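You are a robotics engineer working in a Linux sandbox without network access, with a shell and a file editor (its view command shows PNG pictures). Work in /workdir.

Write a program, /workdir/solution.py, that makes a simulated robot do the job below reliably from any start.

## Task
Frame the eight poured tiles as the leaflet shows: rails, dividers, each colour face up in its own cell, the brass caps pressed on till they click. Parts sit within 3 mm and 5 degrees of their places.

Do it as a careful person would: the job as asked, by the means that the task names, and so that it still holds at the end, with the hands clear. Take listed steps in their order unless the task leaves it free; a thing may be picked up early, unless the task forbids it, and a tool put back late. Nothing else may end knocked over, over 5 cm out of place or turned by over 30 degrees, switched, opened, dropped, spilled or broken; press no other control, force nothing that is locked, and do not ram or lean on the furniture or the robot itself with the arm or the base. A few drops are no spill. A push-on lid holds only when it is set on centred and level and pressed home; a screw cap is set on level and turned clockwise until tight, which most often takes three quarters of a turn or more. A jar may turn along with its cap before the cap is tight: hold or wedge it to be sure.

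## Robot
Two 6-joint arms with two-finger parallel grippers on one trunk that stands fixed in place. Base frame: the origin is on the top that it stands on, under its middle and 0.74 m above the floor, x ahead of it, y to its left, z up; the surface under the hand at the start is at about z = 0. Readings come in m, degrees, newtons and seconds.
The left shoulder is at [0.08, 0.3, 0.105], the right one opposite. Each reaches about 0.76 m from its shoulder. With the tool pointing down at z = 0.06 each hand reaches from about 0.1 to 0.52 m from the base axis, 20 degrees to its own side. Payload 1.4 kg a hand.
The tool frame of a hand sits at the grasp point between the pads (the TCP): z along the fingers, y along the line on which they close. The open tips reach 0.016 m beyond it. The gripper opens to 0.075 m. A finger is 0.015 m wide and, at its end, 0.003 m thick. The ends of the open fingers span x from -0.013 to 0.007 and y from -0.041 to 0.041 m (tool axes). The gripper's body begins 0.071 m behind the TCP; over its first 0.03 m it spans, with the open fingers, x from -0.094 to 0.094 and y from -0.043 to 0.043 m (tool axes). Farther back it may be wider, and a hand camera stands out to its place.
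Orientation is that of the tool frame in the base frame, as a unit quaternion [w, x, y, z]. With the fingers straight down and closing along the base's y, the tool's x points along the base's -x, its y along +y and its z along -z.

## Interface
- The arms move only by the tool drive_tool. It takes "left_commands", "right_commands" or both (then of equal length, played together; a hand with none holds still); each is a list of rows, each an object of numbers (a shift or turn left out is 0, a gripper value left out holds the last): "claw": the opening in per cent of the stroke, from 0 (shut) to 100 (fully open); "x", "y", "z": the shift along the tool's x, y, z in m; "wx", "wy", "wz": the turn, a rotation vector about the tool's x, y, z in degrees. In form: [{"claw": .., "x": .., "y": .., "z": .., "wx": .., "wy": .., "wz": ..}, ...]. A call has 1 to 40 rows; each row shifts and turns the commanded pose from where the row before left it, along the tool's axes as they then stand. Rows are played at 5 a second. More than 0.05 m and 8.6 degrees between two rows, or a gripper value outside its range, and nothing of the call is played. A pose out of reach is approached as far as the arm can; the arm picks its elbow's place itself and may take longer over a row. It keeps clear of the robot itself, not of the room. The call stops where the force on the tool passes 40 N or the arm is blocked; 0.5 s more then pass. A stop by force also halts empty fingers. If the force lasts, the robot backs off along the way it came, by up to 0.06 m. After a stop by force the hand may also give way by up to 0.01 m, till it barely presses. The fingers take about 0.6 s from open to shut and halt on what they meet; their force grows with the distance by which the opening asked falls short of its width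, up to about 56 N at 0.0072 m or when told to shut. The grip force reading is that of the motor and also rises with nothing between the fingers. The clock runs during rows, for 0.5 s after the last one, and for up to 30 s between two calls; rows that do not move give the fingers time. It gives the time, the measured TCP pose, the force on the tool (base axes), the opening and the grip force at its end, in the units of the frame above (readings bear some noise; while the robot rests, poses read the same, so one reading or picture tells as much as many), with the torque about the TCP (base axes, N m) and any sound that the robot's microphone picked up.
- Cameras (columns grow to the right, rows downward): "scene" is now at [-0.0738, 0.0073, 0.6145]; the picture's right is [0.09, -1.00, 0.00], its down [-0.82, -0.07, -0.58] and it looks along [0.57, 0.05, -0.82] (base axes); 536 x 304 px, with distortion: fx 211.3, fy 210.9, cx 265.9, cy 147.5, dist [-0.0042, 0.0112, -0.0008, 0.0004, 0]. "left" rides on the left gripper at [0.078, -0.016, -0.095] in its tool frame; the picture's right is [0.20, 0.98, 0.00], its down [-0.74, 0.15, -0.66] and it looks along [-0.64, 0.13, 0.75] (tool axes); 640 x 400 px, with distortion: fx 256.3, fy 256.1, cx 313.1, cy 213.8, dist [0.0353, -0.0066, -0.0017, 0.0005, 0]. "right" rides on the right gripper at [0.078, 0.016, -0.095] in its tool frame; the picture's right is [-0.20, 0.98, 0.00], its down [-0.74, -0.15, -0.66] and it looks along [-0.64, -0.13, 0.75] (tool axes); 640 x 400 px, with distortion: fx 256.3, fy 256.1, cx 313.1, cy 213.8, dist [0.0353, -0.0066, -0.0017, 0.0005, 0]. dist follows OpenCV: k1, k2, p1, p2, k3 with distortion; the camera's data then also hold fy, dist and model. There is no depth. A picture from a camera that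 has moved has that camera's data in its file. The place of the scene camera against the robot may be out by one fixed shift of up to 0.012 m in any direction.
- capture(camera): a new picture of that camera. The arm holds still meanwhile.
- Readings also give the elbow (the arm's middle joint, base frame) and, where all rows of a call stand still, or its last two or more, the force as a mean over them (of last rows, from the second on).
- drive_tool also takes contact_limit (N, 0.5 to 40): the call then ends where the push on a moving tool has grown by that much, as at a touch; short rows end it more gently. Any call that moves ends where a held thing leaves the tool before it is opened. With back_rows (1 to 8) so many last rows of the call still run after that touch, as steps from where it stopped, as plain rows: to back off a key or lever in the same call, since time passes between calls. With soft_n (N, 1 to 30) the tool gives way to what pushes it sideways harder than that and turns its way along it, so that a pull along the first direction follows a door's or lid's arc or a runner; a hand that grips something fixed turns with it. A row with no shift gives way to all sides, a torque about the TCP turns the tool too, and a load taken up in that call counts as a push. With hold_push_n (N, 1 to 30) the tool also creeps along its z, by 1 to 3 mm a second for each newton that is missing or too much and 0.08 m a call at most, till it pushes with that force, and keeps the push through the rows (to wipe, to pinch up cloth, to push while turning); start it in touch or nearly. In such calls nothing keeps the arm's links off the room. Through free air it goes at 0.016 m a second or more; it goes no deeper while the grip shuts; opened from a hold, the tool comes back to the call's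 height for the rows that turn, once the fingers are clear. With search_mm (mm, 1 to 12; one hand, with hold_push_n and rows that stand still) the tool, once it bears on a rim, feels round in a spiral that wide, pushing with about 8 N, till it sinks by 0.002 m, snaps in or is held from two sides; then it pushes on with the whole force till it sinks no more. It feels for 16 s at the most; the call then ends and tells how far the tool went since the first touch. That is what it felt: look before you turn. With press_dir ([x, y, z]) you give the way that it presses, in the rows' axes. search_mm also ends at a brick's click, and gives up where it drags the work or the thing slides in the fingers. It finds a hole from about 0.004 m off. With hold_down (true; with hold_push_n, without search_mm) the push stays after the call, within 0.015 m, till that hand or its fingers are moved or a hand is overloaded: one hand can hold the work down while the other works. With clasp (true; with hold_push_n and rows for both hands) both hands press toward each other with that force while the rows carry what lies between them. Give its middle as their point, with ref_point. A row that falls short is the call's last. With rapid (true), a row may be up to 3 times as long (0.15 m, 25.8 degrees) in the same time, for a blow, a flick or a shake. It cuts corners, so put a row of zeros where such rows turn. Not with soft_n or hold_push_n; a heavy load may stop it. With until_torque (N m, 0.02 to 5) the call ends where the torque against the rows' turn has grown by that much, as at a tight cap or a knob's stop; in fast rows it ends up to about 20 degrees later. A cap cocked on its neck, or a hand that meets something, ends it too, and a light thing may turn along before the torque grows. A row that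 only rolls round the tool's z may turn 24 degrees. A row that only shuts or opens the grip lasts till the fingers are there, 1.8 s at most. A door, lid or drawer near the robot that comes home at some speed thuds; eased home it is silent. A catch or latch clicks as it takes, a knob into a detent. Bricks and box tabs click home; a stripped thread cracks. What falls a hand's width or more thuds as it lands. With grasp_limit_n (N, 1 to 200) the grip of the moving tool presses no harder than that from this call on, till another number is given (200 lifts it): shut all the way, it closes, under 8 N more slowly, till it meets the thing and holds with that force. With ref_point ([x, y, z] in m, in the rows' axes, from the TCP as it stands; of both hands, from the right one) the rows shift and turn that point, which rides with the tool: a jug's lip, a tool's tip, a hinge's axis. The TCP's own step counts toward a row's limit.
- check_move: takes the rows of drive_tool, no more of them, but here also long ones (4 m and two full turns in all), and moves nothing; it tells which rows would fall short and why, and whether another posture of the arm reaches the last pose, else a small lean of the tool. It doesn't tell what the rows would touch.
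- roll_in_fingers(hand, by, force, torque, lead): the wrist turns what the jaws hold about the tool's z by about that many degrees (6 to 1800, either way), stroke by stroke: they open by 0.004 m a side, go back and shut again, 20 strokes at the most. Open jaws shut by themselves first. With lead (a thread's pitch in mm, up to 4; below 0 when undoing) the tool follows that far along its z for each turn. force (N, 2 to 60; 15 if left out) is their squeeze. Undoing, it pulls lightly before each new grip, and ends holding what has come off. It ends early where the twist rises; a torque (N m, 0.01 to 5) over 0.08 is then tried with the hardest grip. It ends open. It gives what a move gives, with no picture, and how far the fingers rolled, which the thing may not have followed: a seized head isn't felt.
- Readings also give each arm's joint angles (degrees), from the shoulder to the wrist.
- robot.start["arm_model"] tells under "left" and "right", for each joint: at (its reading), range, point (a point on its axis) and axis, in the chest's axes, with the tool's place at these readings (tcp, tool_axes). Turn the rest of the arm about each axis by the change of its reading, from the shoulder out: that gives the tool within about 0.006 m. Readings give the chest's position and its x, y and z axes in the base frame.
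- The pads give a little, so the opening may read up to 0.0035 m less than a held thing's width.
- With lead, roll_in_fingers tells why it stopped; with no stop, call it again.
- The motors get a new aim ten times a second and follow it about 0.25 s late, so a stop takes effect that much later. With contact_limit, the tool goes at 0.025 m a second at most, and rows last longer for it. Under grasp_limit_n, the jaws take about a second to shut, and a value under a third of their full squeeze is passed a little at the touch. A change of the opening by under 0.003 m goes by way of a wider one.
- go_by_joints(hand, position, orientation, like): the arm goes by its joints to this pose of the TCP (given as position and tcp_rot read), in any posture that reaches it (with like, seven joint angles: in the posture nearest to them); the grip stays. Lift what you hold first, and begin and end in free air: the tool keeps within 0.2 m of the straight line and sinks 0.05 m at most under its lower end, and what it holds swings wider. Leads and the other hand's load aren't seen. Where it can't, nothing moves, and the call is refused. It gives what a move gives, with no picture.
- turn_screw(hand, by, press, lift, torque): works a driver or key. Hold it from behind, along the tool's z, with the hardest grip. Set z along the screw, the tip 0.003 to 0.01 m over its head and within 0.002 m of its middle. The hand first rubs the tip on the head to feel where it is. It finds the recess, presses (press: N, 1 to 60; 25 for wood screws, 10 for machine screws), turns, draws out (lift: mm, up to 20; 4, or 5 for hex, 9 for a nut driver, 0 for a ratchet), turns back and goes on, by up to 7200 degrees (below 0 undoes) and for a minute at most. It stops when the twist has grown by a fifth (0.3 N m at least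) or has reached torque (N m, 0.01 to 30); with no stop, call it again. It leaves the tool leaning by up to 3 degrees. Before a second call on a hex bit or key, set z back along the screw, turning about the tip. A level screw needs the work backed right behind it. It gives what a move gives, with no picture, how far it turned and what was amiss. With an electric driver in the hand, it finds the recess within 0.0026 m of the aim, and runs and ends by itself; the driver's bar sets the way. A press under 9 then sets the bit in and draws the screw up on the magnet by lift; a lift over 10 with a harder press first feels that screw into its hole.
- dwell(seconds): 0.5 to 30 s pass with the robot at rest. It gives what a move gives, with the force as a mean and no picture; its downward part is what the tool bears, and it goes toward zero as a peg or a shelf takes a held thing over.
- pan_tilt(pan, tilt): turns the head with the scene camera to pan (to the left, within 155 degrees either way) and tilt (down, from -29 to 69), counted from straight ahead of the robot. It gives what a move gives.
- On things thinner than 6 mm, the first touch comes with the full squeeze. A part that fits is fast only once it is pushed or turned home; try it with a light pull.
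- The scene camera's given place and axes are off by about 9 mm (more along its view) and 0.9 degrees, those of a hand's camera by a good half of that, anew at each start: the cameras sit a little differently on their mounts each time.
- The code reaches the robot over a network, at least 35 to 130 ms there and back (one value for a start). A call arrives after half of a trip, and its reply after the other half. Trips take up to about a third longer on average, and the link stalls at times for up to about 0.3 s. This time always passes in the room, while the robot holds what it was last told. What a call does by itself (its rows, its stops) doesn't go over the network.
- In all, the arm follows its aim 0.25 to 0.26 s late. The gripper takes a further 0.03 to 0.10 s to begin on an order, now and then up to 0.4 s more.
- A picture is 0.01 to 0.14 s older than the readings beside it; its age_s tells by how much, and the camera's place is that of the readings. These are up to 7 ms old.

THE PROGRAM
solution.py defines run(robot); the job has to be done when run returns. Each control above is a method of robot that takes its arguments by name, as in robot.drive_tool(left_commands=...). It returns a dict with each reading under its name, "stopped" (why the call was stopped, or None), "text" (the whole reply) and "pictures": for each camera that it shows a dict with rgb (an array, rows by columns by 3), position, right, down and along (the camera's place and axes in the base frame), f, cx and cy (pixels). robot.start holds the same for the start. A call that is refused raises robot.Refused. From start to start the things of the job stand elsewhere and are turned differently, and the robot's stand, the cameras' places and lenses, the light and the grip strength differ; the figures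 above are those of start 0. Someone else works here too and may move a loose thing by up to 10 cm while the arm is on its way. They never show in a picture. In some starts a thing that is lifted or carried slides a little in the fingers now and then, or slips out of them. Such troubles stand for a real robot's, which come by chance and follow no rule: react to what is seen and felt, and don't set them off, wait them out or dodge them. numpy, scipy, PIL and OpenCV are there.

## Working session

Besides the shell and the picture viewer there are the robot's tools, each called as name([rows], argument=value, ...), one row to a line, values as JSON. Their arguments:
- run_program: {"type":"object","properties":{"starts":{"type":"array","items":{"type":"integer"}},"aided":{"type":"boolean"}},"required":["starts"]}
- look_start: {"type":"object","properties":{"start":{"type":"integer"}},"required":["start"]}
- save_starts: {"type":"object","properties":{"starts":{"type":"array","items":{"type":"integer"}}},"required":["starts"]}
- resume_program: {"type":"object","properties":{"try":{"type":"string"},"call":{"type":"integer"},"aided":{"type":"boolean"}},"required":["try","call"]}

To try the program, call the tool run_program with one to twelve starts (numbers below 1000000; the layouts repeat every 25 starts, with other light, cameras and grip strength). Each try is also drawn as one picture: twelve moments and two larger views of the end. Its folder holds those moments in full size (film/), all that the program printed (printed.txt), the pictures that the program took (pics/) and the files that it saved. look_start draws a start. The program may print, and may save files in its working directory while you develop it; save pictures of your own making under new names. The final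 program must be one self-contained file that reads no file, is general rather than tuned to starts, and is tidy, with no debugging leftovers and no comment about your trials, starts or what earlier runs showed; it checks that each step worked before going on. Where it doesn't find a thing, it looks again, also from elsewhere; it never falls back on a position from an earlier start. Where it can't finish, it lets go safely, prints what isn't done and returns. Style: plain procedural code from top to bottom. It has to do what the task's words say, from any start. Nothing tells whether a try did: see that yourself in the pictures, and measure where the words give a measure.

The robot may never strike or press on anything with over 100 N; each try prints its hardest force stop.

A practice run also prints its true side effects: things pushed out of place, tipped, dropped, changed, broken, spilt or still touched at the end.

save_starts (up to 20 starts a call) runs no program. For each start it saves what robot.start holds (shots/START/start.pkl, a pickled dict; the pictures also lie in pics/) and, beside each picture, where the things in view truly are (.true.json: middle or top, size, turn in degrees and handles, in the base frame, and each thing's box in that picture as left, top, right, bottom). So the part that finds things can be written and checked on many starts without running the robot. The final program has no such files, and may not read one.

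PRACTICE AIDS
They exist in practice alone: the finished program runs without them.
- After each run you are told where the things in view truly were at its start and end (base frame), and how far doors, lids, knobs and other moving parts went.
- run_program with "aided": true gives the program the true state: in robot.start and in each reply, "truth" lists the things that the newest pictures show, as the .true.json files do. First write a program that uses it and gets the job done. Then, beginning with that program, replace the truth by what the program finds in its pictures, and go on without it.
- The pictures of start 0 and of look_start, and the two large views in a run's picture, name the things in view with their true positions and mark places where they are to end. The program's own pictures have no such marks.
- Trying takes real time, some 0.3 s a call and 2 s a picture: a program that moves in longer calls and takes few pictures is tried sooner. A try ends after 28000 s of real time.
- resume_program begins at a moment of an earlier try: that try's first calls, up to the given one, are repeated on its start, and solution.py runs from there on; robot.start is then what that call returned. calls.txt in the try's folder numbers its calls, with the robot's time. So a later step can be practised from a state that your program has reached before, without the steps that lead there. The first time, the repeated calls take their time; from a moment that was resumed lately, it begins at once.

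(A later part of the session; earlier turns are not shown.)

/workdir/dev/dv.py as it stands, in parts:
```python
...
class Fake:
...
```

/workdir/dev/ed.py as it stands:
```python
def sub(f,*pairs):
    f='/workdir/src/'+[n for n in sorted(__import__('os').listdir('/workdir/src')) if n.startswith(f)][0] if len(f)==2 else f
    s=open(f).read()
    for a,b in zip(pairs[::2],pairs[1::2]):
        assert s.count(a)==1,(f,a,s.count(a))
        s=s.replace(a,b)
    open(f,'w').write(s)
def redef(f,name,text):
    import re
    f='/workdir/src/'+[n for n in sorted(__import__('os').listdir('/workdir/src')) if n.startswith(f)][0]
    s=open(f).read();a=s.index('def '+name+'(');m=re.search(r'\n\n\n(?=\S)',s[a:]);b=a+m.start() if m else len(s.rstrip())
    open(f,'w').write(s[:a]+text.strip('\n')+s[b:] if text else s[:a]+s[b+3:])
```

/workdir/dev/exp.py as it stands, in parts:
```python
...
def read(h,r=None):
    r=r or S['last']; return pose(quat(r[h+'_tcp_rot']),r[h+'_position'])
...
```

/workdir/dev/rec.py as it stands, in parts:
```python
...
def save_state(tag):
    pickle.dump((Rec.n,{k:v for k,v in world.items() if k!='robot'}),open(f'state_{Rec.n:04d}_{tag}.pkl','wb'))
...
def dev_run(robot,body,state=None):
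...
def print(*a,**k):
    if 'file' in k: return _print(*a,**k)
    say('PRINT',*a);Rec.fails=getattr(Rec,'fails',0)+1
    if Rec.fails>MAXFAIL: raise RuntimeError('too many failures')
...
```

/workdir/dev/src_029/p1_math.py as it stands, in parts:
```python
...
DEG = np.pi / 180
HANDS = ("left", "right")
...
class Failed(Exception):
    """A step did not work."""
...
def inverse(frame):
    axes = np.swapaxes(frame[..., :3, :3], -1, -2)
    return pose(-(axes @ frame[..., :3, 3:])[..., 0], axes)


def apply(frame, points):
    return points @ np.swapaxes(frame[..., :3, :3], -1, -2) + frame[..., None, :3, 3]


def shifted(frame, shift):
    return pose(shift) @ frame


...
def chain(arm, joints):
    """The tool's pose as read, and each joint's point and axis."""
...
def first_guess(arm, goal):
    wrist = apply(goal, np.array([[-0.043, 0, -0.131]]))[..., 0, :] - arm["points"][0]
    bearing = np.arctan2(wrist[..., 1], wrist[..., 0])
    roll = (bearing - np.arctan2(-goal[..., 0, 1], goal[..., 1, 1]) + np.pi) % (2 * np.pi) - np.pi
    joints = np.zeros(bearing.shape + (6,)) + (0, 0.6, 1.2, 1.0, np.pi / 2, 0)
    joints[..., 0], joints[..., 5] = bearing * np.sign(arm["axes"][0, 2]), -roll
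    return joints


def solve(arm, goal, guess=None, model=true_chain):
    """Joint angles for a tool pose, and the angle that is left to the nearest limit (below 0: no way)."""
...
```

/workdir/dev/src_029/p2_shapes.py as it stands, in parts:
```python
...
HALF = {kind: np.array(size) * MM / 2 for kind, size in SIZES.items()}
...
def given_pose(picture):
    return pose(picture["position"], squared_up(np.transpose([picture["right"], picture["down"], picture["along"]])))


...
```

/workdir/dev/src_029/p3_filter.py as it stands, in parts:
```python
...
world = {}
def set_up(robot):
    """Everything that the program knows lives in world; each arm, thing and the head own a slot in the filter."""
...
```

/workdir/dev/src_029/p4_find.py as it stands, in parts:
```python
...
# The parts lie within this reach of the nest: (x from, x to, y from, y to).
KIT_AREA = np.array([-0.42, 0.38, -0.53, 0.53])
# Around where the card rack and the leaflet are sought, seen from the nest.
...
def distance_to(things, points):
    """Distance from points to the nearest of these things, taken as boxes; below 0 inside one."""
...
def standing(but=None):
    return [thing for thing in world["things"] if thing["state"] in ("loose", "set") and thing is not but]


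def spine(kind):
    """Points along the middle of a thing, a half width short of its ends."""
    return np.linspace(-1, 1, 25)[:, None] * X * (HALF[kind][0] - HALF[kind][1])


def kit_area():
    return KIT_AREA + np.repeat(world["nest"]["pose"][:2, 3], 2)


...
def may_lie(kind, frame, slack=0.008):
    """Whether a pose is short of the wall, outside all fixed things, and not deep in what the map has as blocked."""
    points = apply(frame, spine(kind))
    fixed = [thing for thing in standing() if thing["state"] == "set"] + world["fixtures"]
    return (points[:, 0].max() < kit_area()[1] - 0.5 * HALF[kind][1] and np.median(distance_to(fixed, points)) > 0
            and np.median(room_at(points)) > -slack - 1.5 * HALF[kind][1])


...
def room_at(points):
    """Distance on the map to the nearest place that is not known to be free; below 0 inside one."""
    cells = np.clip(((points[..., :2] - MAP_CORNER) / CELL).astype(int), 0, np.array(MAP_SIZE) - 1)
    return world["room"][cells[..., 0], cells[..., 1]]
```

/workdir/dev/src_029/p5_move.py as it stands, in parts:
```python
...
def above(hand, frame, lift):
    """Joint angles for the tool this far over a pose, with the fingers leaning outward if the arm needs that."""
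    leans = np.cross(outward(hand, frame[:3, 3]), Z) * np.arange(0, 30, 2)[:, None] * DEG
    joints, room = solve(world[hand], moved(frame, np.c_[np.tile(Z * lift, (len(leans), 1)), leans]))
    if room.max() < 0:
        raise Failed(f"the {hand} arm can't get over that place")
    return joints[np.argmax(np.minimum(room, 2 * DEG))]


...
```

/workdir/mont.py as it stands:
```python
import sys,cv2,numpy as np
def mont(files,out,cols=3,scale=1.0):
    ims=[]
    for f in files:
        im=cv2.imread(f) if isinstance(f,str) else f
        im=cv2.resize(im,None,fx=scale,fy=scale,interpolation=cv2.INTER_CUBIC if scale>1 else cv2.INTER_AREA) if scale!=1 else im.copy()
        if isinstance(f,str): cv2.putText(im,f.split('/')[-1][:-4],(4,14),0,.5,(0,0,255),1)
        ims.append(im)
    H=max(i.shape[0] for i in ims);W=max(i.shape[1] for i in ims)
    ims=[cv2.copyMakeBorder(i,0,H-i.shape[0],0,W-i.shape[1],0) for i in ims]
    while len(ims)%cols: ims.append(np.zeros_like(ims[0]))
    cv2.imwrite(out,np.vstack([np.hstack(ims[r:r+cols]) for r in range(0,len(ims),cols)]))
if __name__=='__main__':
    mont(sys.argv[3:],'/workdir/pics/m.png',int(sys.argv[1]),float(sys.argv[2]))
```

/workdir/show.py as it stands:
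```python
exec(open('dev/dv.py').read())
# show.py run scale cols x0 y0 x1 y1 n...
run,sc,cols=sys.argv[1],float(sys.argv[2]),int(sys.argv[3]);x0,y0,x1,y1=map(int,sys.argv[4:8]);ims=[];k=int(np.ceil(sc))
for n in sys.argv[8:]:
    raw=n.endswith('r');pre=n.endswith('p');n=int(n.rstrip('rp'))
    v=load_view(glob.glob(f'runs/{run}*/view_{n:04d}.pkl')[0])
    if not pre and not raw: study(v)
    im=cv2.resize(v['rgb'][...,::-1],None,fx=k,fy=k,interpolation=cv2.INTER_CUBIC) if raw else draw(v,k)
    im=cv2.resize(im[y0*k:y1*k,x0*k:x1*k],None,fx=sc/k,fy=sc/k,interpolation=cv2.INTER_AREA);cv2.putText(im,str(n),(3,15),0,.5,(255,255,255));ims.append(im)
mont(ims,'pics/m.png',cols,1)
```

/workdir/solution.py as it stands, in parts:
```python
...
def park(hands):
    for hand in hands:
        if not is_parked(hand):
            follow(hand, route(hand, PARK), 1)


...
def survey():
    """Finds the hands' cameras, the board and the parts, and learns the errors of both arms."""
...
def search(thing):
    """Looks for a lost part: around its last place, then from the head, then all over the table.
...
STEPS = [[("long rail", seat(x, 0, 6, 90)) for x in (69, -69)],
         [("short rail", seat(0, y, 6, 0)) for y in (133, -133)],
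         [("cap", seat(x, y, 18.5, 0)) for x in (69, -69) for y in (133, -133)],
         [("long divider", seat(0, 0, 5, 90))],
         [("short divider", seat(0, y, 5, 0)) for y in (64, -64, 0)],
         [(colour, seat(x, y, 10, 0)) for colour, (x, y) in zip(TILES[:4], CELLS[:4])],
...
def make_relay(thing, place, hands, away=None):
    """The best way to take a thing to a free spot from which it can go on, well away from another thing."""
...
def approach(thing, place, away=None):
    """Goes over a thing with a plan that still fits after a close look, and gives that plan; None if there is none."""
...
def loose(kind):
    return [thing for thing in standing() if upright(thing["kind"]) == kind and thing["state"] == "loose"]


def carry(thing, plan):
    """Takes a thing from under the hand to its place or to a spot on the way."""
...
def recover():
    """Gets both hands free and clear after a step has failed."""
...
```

View /workdir/runs/031_start216/film.png

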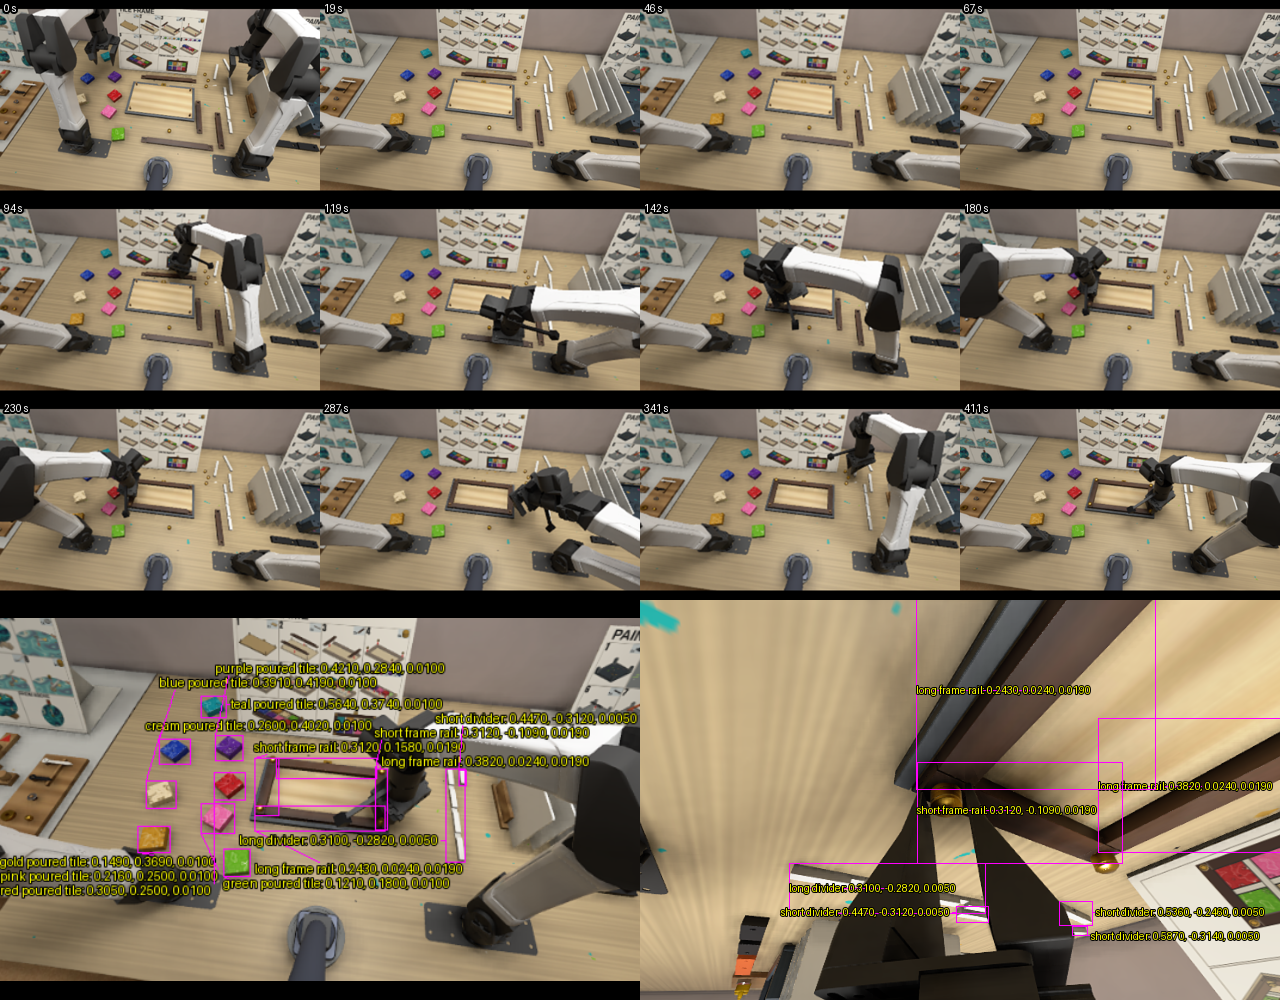

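```bash
cd /workdir; ls runs/031_start216 runs/031_start216/pics | tail -22; tail -22 runs/031_start216/calls.txt | cut -c1-420
```

```text
279_right.json
279_right.png
281_right.json
281_right.png
284_right.json
284_right.png
287_right.json
287_right.png
292_right.json
292_right.png
295_right.json
295_right.png
298_right.json
298_right.png
304_right.json
304_right.png
306_right.json
306_right.png
308_right.json
308_right.png
311_right.json
311_right.png
254 387.0 s drive_tool
255 388.6 s drive_tool
256 388.7 s capture
257 390.5 s drive_tool
258 395.4 s drive_tool
259 395.5 s capture
260 397.0 s drive_tool
261 398.0 s drive_tool
262 398.1 s capture
263 399.1 s drive_tool
264 400.3 s drive_tool
265 401.5 s drive_tool
266 402.6 s drive_tool
267 402.7 s capture
268 405.4 s drive_tool
269 405.5 s capture
270 406.5 s drive_tool
271 406.7 s capture
272 408.7 s drive_tool
273 409.8 s drive_tool
274 409.9 s capture
275 411.4 s drive_tool
```

```bash
cd /workdir; export OPENBLAS_NUM_THREADS=1; cat > t.py <<'E'
exec(open('dev/dv.py').read())
st=pickle.load(open('shots/16/start.pkl','rb'));set_up(Fake(st));arm=world['right']
print(arm['range']/DEG)
for f in sorted(glob.glob('runs/031_start216/pics/*_right.json'))[-9:]:
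    j=json.load(open(f));T=given_pose(j)@inverse(arm['nominal mount'])
    q,room=solve(arm,T);print(f[-14:],T[:3,3]*1000,q/DEG,room/DEG,T[:3,2])
for l in (0,.01,.02,.04):
    q,room=solve(arm,shifted(T,Z*l));print(l,q/DEG,room/DEG)
E
python3 t.py; python3 - <<'E'
import cv2,glob,numpy as np
fs=sorted(glob.glob('/workdir/runs/031_start216/pics/*_right.png'))[-6:]
ims=[cv2.imread(f)[80:330,160:480] for f in fs]
cv2.imwrite('/workdir/pics/m.png',np.vstack([np.hstack(ims[:3]),np.hstack(ims[3:])]))
E
```

```text
[[-148.  173.]
 [ -88.  118.]
 [   2.  175.]
 [ -88.   88.]
 [   2.  178.]
 [-118.  118.]]
284_right.json [243.96 159.04  58.96] [ 67.84  43.65  59.17  58.3   82.83 -24.39] 9.724556764825142 [ 0.01  0.34 -0.94]
287_right.json [242.78 159.67  48.23] [ 67.94  43.64  61.64  55.78  82.69 -24.32] 10.546233980509413 [ 0.    0.35 -0.94]
292_right.json [243.32 159.44  84.62] [ 67.9   44.61  51.63  65.13  82.67 -24.74] 7.20879012417969 [ 0.    0.34 -0.94]
295_right.json [ 502.58 -180.44   69.56] [ 13.54  45.48  52.62  80.37 100.38  80.27] 7.539247965643223 [ 0.07 -0.17 -0.98]
298_right.json [ 503.69 -181.59   30.67] [ 13.5   45.47  61.46  71.61 100.75  80.67] 10.486915438146 [ 0.07 -0.18 -0.98]
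304_right.json [ 503.14 -182.15   50.11] [ 13.32  44.88  58.09  75.37 100.42  80.69] 9.364838764364201 [ 0.07 -0.17 -0.98]
306_right.json [ 239.54 -103.55   66.06] [ 44.68   0.31 116.63  62.56 100.29  85.76] 25.44263139303603 [ 0.13 -0.12 -0.98]
308_right.json [ 240.11 -103.79   53.39] [ 44.38   0.82 119.1   59.32 100.03  85.81] 28.684441193326556 [ 0.13 -0.12 -0.98]
311_right.json [ 240.61 -103.97   43.7 ] [ 44.37   1.42 120.78  56.92 100.17  85.75] 30.26054234016974 [ 0.13 -0.12 -0.98]
0 [ 44.37   1.42 120.78  56.92 100.17  85.75] 30.26054234016974
0.01 [ 44.37   0.75 119.09  59.28 100.17  85.75] 28.719531866696148
0.02 [ 44.37   0.17 117.32  61.63 100.17  85.75] 26.374329168523705
0.04 [ 44.37  -0.71 113.56  66.26 100.17  85.75] 21.735185157683876
```

```bash
cd /workdir; export OPENBLAS_NUM_THREADS=1; cat >> t.py <<'E'
print('guess',first_guess(arm,T)/DEG)
for h in HANDS:
  a=world[h];print(a['axes'].round(2).tolist(),a['at']/DEG)
  for r in (-110,-60,0,60,110):
    for b in (-60,40):
        q=np.radians([b,20,90,60,90,r]);F=chain(a,q)[0];print(h,b,r,first_guess(a,F)[[0,5]]/DEG,solve(a,F)[0][[0,5]]/DEG,solve(a,F)[1]/DEG)
E
python3 t.py | tail -23; cat runs/031_start216/printed.txt | head -3
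```

```text
guess [ 43.24  34.38  68.75  57.3   90.   -84.68]
[[0.0, 0.0, -1.0], [0.0, 1.0, 0.0], [0.0, 1.0, 0.0], [0.0, 1.0, 0.0], [1.0, -0.0, 0.0], [-0.0, 0.0, 1.0]] [ 0.26 24.94 72.34 82.7  89.82  0.33]
left -60 -110 [ -60.13 -110.42] [ -60. -110.] 7.999993519884216
left 40 -110 [  39.87 -110.42] [  40. -110.] 7.999993519884228
left -60 -60 [-60.13 -59.76] [-60. -60.] 20.000045584176306
left 40 -60 [ 39.87 -59.76] [ 40. -60.] 20.000045584176323
left -60 0 [-60.    -0.01] [-60.  -0.] 20.000039474154374
left 40 0 [40.   -0.01] [40. -0.] 20.000039474154384
left -60 60 [-59.86  59.75] [-60.  60.] 20.00004556407744
left 40 60 [40.14 59.75] [40. 60.] 20.00004556407747
left -60 110 [-59.84 110.43] [-60. 110.] 7.999993534780534
left 40 110 [ 40.16 110.43] [ 40. 110.] 7.999993534780573
[[0.0, 0.0, 1.0], [-0.0, 1.0, 0.0], [-0.0, 1.0, 0.0], [-0.0, 1.0, 0.0], [-1.0, -0.0, -0.0], [0.0, 0.0, -1.0]] [ 0.21 24.9  72.81 82.13 89.84  0.28]
right -60 -110 [-60.14 110.42] [-60. 250.] -131.99999914172352
right 40 -110 [ 39.86 110.42] [ 40. 250.] -131.99999914172352
right -60 -60 [-60.13  59.75] [-60. -60.] 19.99999754884275
right 40 -60 [39.87 59.75] [ 40. -60.] 19.99999754884273
right -60 0 [-60.     0.01] [-60.  -0.] 20.000039442396524
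right 40 0 [40.    0.01] [40. -0.] 20.000039442396524
right -60 60 [-59.87 -59.74] [-60.  60.] 19.999997625957004
right 40 60 [ 40.13 -59.74] [40. 60.] 19.999997625956993
right -60 110 [ -59.86 -110.42] [ -60. -250.] -131.99999914490604
right 40 110 [  40.14 -110.42] [  40. -250.] -131.99999914490598
Trying again: the right arm can't get over that place
Trying again: the right arm can't get over that place
Trying again: the right arm can't get over that place
```

```bash
cd /workdir; export OPENBLAS_NUM_THREADS=1; cat > /tmp/e2.py <<'E'
exec(open('/workdir/dev/ed.py').read())
sub('p1','''    joints[..., 0], joints[..., 5] = bearing * np.sign(arm["axes"][0, 2]), -roll
''','''    joints[..., [0, 5]] = np.stack([bearing, roll], -1) * np.sign(arm["axes"][0, 2])
''')
sub('p5','''    if room.max() < 0:
        raise Failed(f"the {hand} arm can't get over that place")''','''    if room.max() < -0.5 * DEG:
        raise Failed(f"the {hand} arm can't get over that place")''')
sub('p4','KIT_AREA = np.array([-0.42, 0.38, -0.53, 0.53])','KIT_AREA = np.array([-0.385, 0.38, -0.53, 0.53])',
'''    """Whether a pose is short of the wall, outside all fixed things, and not deep in what the map has as blocked."""
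    points = apply(frame, spine(kind))
    fixed = [thing for thing in standing() if thing["state"] == "set"] + world["fixtures"]
    return (points[:, 0].max() < kit_area()[1] - 0.5 * HALF[kind][1] and np.median(distance_to(fixed, points)) > 0
            and np.median(room_at(points)) > -slack - 1.5 * HALF[kind][1])''',
'''    """Whether a pose is on the table, outside all fixed things, and not deep in what the map has as blocked."""
    points, width, (edge, wall, _, _) = apply(frame, spine(kind)), HALF[kind][1], kit_area()
    fixed = [thing for thing in standing() if thing["state"] == "set"] + world["fixtures"]
    return (edge < frame[0, 3] and points[:, 0].max() < wall - 0.5 * width and np.median(distance_to(fixed, points)) > 0
            and np.median(room_at(points)) > -slack - 1.5 * width)''')
E
python3 /tmp/e2.py && python3 t.py | tail -11; cat dev/exp_slant.py
```

```text
[[0.0, 0.0, 1.0], [-0.0, 1.0, 0.0], [-0.0, 1.0, 0.0], [-0.0, 1.0, 0.0], [-1.0, -0.0, -0.0], [0.0, 0.0, -1.0]] [ 0.21 24.9  72.81 82.13 89.84  0.28]
right -60 -110 [ -60.14 -110.42] [ -60. -110.] 7.999993542394986
right 40 -110 [  39.86 -110.42] [  40. -110.] 7.999993542394972
right -60 -60 [-60.13 -59.75] [-60. -60.] 20.000045534149997
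right 40 -60 [ 39.87 -59.75] [ 40. -60.] 20.00004553414999
right -60 0 [-60.    -0.01] [-60.  -0.] 20.000039442371065
right 40 0 [40.   -0.01] [40. -0.] 20.000039442371065
right -60 60 [-59.87  59.74] [-60.  60.] 20.000045516787072
right 40 60 [40.13 59.74] [40. 60.] 20.00004551678706
right -60 110 [-59.86 110.42] [-60. 110.] 7.999993529585569
right 40 110 [ 40.14 110.42] [ 40. 110.] 7.999993529585518cat: dev/exp_slant.py: No such file or directory
```

```bash
cd /workdir; ls -la dev dev/src_0*/ | head -70; cat dev/ed.py; cat lg.sh
```

```text
dev:
total 912
drwxr-xr-x 6 agent agent   4096 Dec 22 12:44 .
drwxr-xr-x 9 agent agent   4096 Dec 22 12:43 ..
-rw-r--r-- 1 agent agent 281519 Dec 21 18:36 D.pkl
-rw-r--r-- 1 agent agent 340587 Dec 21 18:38 D2.pkl
drwxr-xr-x 2 agent agent   4096 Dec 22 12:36 __pycache__
-rw-r--r-- 1 agent agent   2431 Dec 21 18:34 ba.py
-rw-r--r-- 1 agent agent 112861 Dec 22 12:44 built_029.py
-rw-r--r-- 1 agent agent   7802 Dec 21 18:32 c0.pkl
-rw-r--r-- 1 agent agent   7802 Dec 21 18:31 c25.pkl
-rw-r--r-- 1 agent agent   7802 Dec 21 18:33 c50.pkl
-rw-r--r-- 1 agent agent   7802 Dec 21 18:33 c75.pkl
-rw-r--r-- 1 agent agent  11874 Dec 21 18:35 d0.pkl
-rw-r--r-- 1 agent agent  11874 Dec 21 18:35 d25.pkl
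-rw-r--r-- 1 agent agent  11874 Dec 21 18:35 d50.pkl
-rw-r--r-- 1 agent agent  11874 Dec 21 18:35 d75.pkl
-rw-r--r-- 1 agent agent   4195 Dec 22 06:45 dv.py
-rw-r--r-- 1 agent agent    652 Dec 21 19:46 ed.py
-rw-r--r-- 1 agent agent   2361 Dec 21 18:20 exp.py
-rw-r--r-- 1 agent agent   2086 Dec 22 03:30 exp_drop.py
-rw-r--r-- 1 agent agent   1209 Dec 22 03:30 exp_flip.py
-rw-r--r-- 1 agent agent   2015 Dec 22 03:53 exp_mix.py
-rw-r--r-- 1 agent agent  13790 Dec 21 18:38 fing.pkl
-rw-r--r-- 1 agent agent   3488 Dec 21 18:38 geo.py
-rw-r--r-- 1 agent agent   2242 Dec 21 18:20 kin.py
-rw-r--r-- 1 agent agent    193 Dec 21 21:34 loader.py
-rw-r--r-- 1 agent agent    899 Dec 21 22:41 raw.py
-rw-r--r-- 1 agent agent   6324 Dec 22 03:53 rec.py
drwxr-xr-x 2 agent agent   4096 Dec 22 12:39 src_022
drwxr-xr-x 2 agent agent   4096 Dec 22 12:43 src_026
drwxr-xr-x 2 agent agent   4096 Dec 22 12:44 src_029
-rw-r--r-- 1 agent agent   8510 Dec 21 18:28 vis.py

dev/src_022/:
total 112
drwxr-xr-x 2 agent agent  4096 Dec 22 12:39 .
drwxr-xr-x 6 agent agent  4096 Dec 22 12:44 ..
-rw-r--r-- 1 agent agent  7675 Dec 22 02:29 p1_math.py
-rw-r--r-- 1 agent agent 15539 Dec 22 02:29 p2_shapes.py
-rw-r--r-- 1 agent agent 15834 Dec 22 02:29 p3_filter.py
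-rw-r--r-- 1 agent agent 12074 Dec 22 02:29 p4_find.py
-rw-r--r-- 1 agent agent 11298 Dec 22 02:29 p5_move.py
-rw-r--r-- 1 agent agent  4918 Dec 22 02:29 p6_survey.py
-rw-r--r-- 1 agent agent  8953 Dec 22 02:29 p7_plan.py
-rw-r--r-- 1 agent agent 13909 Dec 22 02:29 p8_skills.py
-rw-r--r-- 1 agent agent  3887 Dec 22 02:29 p9_run.py

dev/src_026/:
total 8
drwxr-xr-x 2 agent agent 4096 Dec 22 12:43 .
drwxr-xr-x 6 agent agent 4096 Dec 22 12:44 ..

dev/src_029/:
total 132
drwxr-xr-x 2 agent agent  4096 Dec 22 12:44 .
drwxr-xr-x 6 agent agent  4096 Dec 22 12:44 ..
-rw-r--r-- 1 agent agent  7675 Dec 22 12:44 p1_math.py
-rw-r--r-- 1 agent agent 17790 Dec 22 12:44 p2_shapes.py
-rw-r--r-- 1 agent agent 16077 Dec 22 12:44 p3_filter.py
-rw-r--r-- 1 agent agent 14695 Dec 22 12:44 p4_find.py
-rw-r--r-- 1 agent agent 11521 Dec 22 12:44 p5_move.py
-rw-r--r-- 1 agent agent 11410 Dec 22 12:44 p6_survey.py
-rw-r--r-- 1 agent agent 13936 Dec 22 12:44 p7_plan.py
-rw-r--r-- 1 agent agent 15450 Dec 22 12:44 p8_skills.py
-rw-r--r-- 1 agent agent  4307 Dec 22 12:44 p9_run.py
def sub(f,*pairs):
    f='/workdir/src/'+[n for n in sorted(__import__('os').listdir('/workdir/src')) if n.startswith(f)][0] if len(f)==2 else f
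    s=open(f).read()
    for a,b in zip(pairs[::2],pairs[1::2]):
        assert s.count(a)==1,(f,a,s.count(a))
        s=s.replace(a,b)
    open(f,'w').write(s)
def redef(f,name,text):
    import re
    f='/workdir/src/'+[n for n in sorted(__import__('os').listdir('/workdir/src')) if n.startswith(f)][0]
    s=open(f).read();a=s.index('def '+name+'(');m=re.search(r'\n\n\n(?=\S)',s[a:]);b=a+m.start() if m else len(s.rstrip())
    open(f,'w').write(s[:a]+text.strip('\n')+s[b:] if text else s[:a]+s[b+3:])
#!/bin/bash
# lg.sh run from to : compact log between call numbers
awk -v a=$2 -v b=$3 '{n=substr($1,2)+0} n>=a&&n<=b' runs/$1*/log.txt | sed -E 's/ +/ /g; s/\[ /[/g; s/ \]/]/g; s/study //; s/drive /d/; s/^\[([0-9]+) [0-9]+s\]/\1/; s/\{.stopped.: .TOUCH.\}/TOUCH/; s/([0-9])\.0?([] ,])/\1\2/g' | cut -c1-${4:-170}
```

```bash
cd /workdir; for d in runs/00* runs/01* runs/02[0-2]*; do rm -f $d/view_*.pkl $d/state_*.pkl $d/v0*.jpg $d/v1*.jpg $d/fit_*.pkl; done; du -sh runs; cat > dev/exp_cap.py <<'E'
exec(open('/workdir/dev/dv.py').read())
exec(open('/workdir/dev/rec.py').read())
def body():
    survey()
    place=STEPS[2][1][1]
    for k in range(4):
        try:
            for t in world['things']:
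                if t['state']=='lost': search(t)
            save_state('bring')
            t=max(loose('cap'),key=lambda t:t['pose'][0,3])
            if t['pose'][0,3]<.62: break
            plan=approach(t,place)
            if plan: carry(t,dict(plan,**({} if 'spot' in plan else make_relay(t,place,HANDS))) if 'spot' in plan else approach(t,place,world['nest']))
            else: break
        except Failed as e:
            print(e);recover()
    park(HANDS)
def run(robot):
    dev_run(robot,body)
E
cp dev/exp_cap.py solution.py
```

```text
2.1G	runs
```

run_program(starts=[163,188], aided=true)

```text
start 163: the program ran to its end; ended at 275 s after 137 calls; force stops 0; side effects: none; picture: runs/032_start163/film.png
truly, at the start (base frame, m): long frame rail middle [0.503, -0.179, 0.006], turned -89.0 degrees; short frame rail middle [0.274, -0.362, 0.006], turned 8.0 degrees; long frame rail middle [0.243, -0.143, 0.006], turned -85.0 degrees; short frame rail middle [0.283, -0.415, 0.006], turned 1.0 degrees; long divider middle [0.187, -0.483, 0.005], turned -16.0 degrees; short divider middle [0.426, -0.436, 0.005], turned -104.0 degrees; short divider middle [0.521, -0.493, 0.005], turned 159.0 degrees; short divider middle [0.63, -0.497, 0.005], turned -108.0 degrees; teal poured tile middle [0.116, 0.092, 0.01], turned 152.0 degrees; gold poured tile middle [0.226, 0.256, 0.01], turned 102.0 degrees; cream poured tile middle [0.459, 0.115, 0.01], turned 34.0 degrees; green poured tile middle [0.121, -0.04, 0.01], turned 77.0 degrees; blue poured tile middle [0.362, 0.23, 0.01], turned 102.0 degrees; purple poured tile middle [0.489, 0.214, 0.01], turned 120.0 degrees; pink poured tile middle [0.28, 0.092, 0.01], turned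 81.0 degrees; red poured tile middle [0.358, 0.121, 0.01], turned 125.0 degrees
truly, at the end (base frame, m): long frame rail middle [0.503, -0.179, 0.006], turned -89.0 degrees; short frame rail middle [0.274, -0.362, 0.006], turned 8.0 degrees; long frame rail middle [0.243, -0.143, 0.006], turned -85.0 degrees; short frame rail middle [0.283, -0.415, 0.006], turned 1.0 degrees; long divider middle [0.187, -0.483, 0.005], turned -16.0 degrees; short divider middle [0.426, -0.436, 0.005], turned -104.0 degrees; short divider middle [0.521, -0.493, 0.005], turned 159.0 degrees; short divider middle [0.63, -0.497, 0.005], turned -108.0 degrees; teal poured tile middle [0.116, 0.092, 0.01], turned 152.0 degrees; gold poured tile middle [0.226, 0.256, 0.01], turned 102.0 degrees; cream poured tile middle [0.459, 0.115, 0.01], turned 34.0 degrees; green poured tile middle [0.121, -0.04, 0.01], turned 77.0 degrees; blue poured tile middle [0.362, 0.23, 0.01], turned 102.0 degrees; purple poured tile middle [0.489, 0.214, 0.01], turned 120.0 degrees; pink poured tile middle [0.28, 0.092, 0.01], turned 81.0 degrees; red poured tile middle [0.358, 0.121, 0.01], turned 125.0 degrees

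start 188: the program ran to its end; ended at 195 s after 101 calls; force stops 0; side effects: none; picture: runs/032_start188/film.png
truly, at the start (base frame, m): long frame rail middle [0.503, -0.179, 0.006], turned -89.0 degrees; short frame rail middle [0.274, -0.362, 0.006], turned 8.0 degrees; long frame rail middle [0.243, -0.143, 0.006], turned -85.0 degrees; short frame rail middle [0.283, -0.415, 0.006], turned 1.0 degrees; long divider middle [0.187, -0.483, 0.005], turned -16.0 degrees; short divider middle [0.426, -0.436, 0.005], turned -104.0 degrees; short divider middle [0.521, -0.493, 0.005], turned 159.0 degrees; short divider middle [0.63, -0.497, 0.005], turned -108.0 degrees; teal poured tile middle [0.116, 0.092, 0.01], turned 152.0 degrees; gold poured tile middle [0.226, 0.256, 0.01], turned 102.0 degrees; cream poured tile middle [0.459, 0.115, 0.01], turned 34.0 degrees; green poured tile middle [0.121, -0.04, 0.01], turned 77.0 degrees; blue poured tile middle [0.362, 0.23, 0.01], turned 102.0 degrees; purple poured tile middle [0.489, 0.214, 0.01], turned 120.0 degrees; pink poured tile middle [0.28, 0.092, 0.01], turned 81.0 degrees; red poured tile middle [0.358, 0.121, 0.01], turned 125.0 degrees
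truly, at the end (base frame, m): long frame rail middle [0.503, -0.179, 0.006], turned -89.0 degrees; short frame rail middle [0.274, -0.362, 0.006], turned 8.0 degrees; long frame rail middle [0.243, -0.143, 0.006], turned -85.0 degrees; short frame rail middle [0.283, -0.415, 0.006], turned 1.0 degrees; long divider middle [0.187, -0.483, 0.005], turned -16.0 degrees; short divider middle [0.426, -0.436, 0.005], turned -104.0 degrees; short divider middle [0.521, -0.493, 0.005], turned 159.0 degrees; short divider middle [0.63, -0.497, 0.005], turned -108.0 degrees; teal poured tile middle [0.116, 0.092, 0.01], turned 152.0 degrees; gold poured tile middle [0.226, 0.256, 0.01], turned 102.0 degrees; cream poured tile middle [0.459, 0.115, 0.01], turned 34.0 degrees; green poured tile middle [0.121, -0.04, 0.01], turned 77.0 degrees; blue poured tile middle [0.362, 0.23, 0.01], turned 102.0 degrees; purple poured tile middle [0.489, 0.214, 0.01], turned 120.0 degrees; pink poured tile middle [0.28, 0.092, 0.01], turned 81.0 degrees; red poured tile middle [0.358, 0.121, 0.01], turned 125.0 degrees
```

```bash
cd /workdir; ./lg.sh 032_start163 14 9999 170; echo; ./lg.sh 032_start188 14 9999 170
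```

```text
14 s 0.96 cam 0.7 
15 s 0.97 cam 1 
15 s 0.96 cam 1.4 
17 l 0.97 cam 14.2 
19 l 0.96 cam 3.5 
21 l 0.97 cam 1.2 
24 r 0.97 cam 13.1 
26 r 0.95 cam 1.6 
28 r 0.98 cam 2.6 
28 SEARCH cap [590.61 -658.95 69.01]
30 r 0.98 cam 1.1 
32 s 0.96 cam 0.5 
34 r 0.99 cam 1.8 
36 r 1.00 cam 4.1 
38 r 1.00 cam 0.7 
38 EXAMINED False cap [591 -659 69] tilt 0 from [591 -659] []
40 r 0.96 cam 1.3 
42 r 0.96 cam 1.3 
44 r 0.96 cam 0.6 
46 r 0.86 cam 0.9 
48 r 0.98 cam 0.8 
50 r 0.95 cam 2.2 
50 EXAMINED True cap [661 -352 11] tilt 1 from [652 -351] []
50 plan cap [661 -352] rR c9.8 p38 r18 h-2 [568 -427 7]
51 dr 2 0 200 F [-0.2, -0.2, -0.7] op 0.038 
53 r 0.97 cam 1.9 
54 dr 2 0 200 F [2.9, -0.6, 0.5] op 0.0272 
56 r 0.98 cam 0.5 
58 dr 2 7.3 12 F [2.3, -1.8, 1.4] op 0.0272 
59 dr 2 0 200 F [1.8, 0.2, 0.3] op 0 
59 PRINT the fingers missed the cap
60 SEARCH cap [661.59 -351.58 9.48]
62 r 0.95 cam 0.7 
64 r 0.94 cam 0.9 
66 r 0.98 cam 0.4 
68 r 0.98 cam 0.2 
68 EXAMINED False cap [662 -352 9] tilt 1 from [656 -345] []
70 s 0.96 cam 0.4 
72 r 0.97 cam 0.3 
74 r 1.00 cam 0.4 
76 r 0.98 cam 1 
78 r 0.99 cam 0.8 
80 r 0.97 cam 0.5 
82 r 0.95 cam 0.2 
84 r 0.93 cam 0.4 
86 r 0.97 cam 0.6 
88 r 0.99 cam 1.4 
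90 r 0.94 cam 0.9 
92 r 0.95 cam 0.8 
94 r 0.93 cam 1.3 
94 EXAMINED True cap on its side [660 -346 12] tilt 5 from [672 -345] []
94 plan cap on its side [660 -346] NONE [225 325 8]
94 PEER [660.06 -345.97 11.75]
96 r 0.92 cam 1.4 
96 PRINT the cap on its side is not where it was
96 SEARCH cap on its side [660.06 -345.97 11.75]
98 r 0.95 cam 0.3 
100 s 0.95 cam 0.2 
102 r 0.96 cam 0.7 
104 r 1.00 cam 0.3 
106 r 0.97 cam 0.5 
108 r 0.98 cam 0.6 
110 r 0.97 cam 0.4 
112 r 0.97 cam 0.4 
114 r 0.93 cam 0.4 
116 r 0.97 cam 0.3 
118 r 0.99 cam 0.1 
120 r 0.98 cam 0.5 
122 r 0.89 cam 1.4 
124 r 0.96 cam 0.5 
126 r 0.94 cam 0.3 
126 EXAMINED True cap on its side [667 -345 8] tilt 19 from [642 -343] []
126 plan cap on its side [667 -345] NONE [27 -489 8]
126 PEER [666.6 -345.45 8.07]
129 l 0.84 cam 2.3 
129 plan cap on its side [667 -345] NONE [683 -688 8]
129 PEER [666.6 -345.45 8.07]
132 r 0.00 cam 0 
132 plan cap on its side [667 -345] NONE [641 -671 8]
132 PEER [666.6 -345.45 8.07]
134 r 0.89 cam 0.5 
134 plan cap on its side [666 -345] NONE [52 -604 8]
134 PEER [666.31 -345.34 7.7]
136 r 0.97 cam 0.2 
137 real 325.2248384952545

14 s 0.94 cam 4.9 
15 s 0.93 cam 0.9 
15 s 0.95 cam 1.4 
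17 l 0.98 cam 14.8 
19 l 0.97 cam 3.8 
21 l 0.97 cam 3.1 
24 r 0.97 cam 14.4 
26 r 0.97 cam 2.5 
28 r 0.97 cam 2.3 
28 SEARCH cap [568.16 -676.37 69]
30 r 1.00 cam 1.6 
32 s 0.95 cam 0.6 
34 r 0.91 cam 0.6 
36 r 0.97 cam 1.1 
38 r 0.98 cam 0.6 
38 EXAMINED True cap [359 -477 7] tilt 0 from [357 -475] []
38 SEARCH cap [568.16 -676.37 69]
40 r 0.99 cam 0.5 
42 s 0.95 cam 0.4 
44 r 0.98 cam 1.3 
46 r 1.00 cam 2.1 
48 r 0.99 cam 1 
48 EXAMINED False cap [568 -676 69] tilt 0 from [568 -676] []
50 r 0.98 cam 0.3 
52 r 0.92 cam 2.1 
54 r 0.98 cam 1.4 
56 r 0.98 cam 0.5 
56 EXAMINED True cap on its side [647 -368 8] tilt 0 from [639 -381] []
56 plan cap on its side [647 -368] rR c13.1 p45 r-18 h1 [473 21 8]
57 dr 2 0 200 F [-1.1, -0.1, -0.7] op 0.0381 
59 r 0.88 cam 0.9 
59 plan cap on its side [647 -369] rR c11.9 p41 r-18 h1 [544 -450 8]
60 dr 2 0 200 F [-2.8, -0.3, -0.4] op 0.0381 
62 r 0.89 cam 0.2 
63 dr 2 0 200 F [0.3, 0.3, 0] op 0.027 
65 r 0.83 cam 2.1 ['cap on its side:20:0.40']
65 PRINT the cap on its side is not under the fingers
66 SEARCH cap on its side [647 -371.39 7.99]
68 r 0.96 cam 0.6 
70 r 0.92 cam 0.5 
72 r 0.96 cam 0.7 
74 r 0.99 cam 1.7 
74 EXAMINED True cap [648 -370 7] tilt 0 from [649 -369] []
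74 plan cap [648 -370] rR c8.2 p38 r18 s-14 h-2 [528 -449 7]
75 dr 2 0 200 F [-0.2, 1, 0.6] op 0.0379 
77 r 0.97 cam 0.6 
78 dr 2 0 200 F [-1.4, 0.6, -0.6] op 0.0271 
80 r 0.94 cam 1.9 
82 dr 2 7.8 12 F [-0.6, 0.4, 0.7] op 0.0271 
83 dr 2 0 200 F [0.8, -0.5, 1.4] op 0 
83 PRINT the fingers missed the cap
84 SEARCH cap [649.59 -369.72 6.5]
86 r 0.96 cam 1.3 
88 r 0.94 cam 0.8 
90 r 0.97 cam 0.3 
92 r 0.95 cam 0.5 
92 EXAMINED True cap on its side [708 -364 7] tilt 9 from [691 -363] []
92 plan cap on its side [708 -364] NONE [43 -556 8]
92 PEER [707.76 -364.27 6.58]
94 r 0.95 cam 0.8 
94 plan cap on its side [708 -364] NONE [188 68 8]
94 PEER [707.67 -364.17 6.49]
96 r 0.94 cam 0.8 
96 plan cap on its side [708 -364] NONE [119 -147 8]
96 PEER [707.56 -364.13 6.37]
98 r 0.91 cam 0.4 
98 plan cap on its side [707 -364] NONE [568 156 8]
98 PEER [707.45 -364.11 6.32]
100 r 0.95 cam 0.8 
101 real 236.88387727737427
```

```bash
cd /workdir; export OPENBLAS_NUM_THREADS=1; python3 show.py 032_start163 0.75 3 0 0 640 400 46r 48r 50r 53 56 62r 90r 92r 94r
```

```text
(no output)
```

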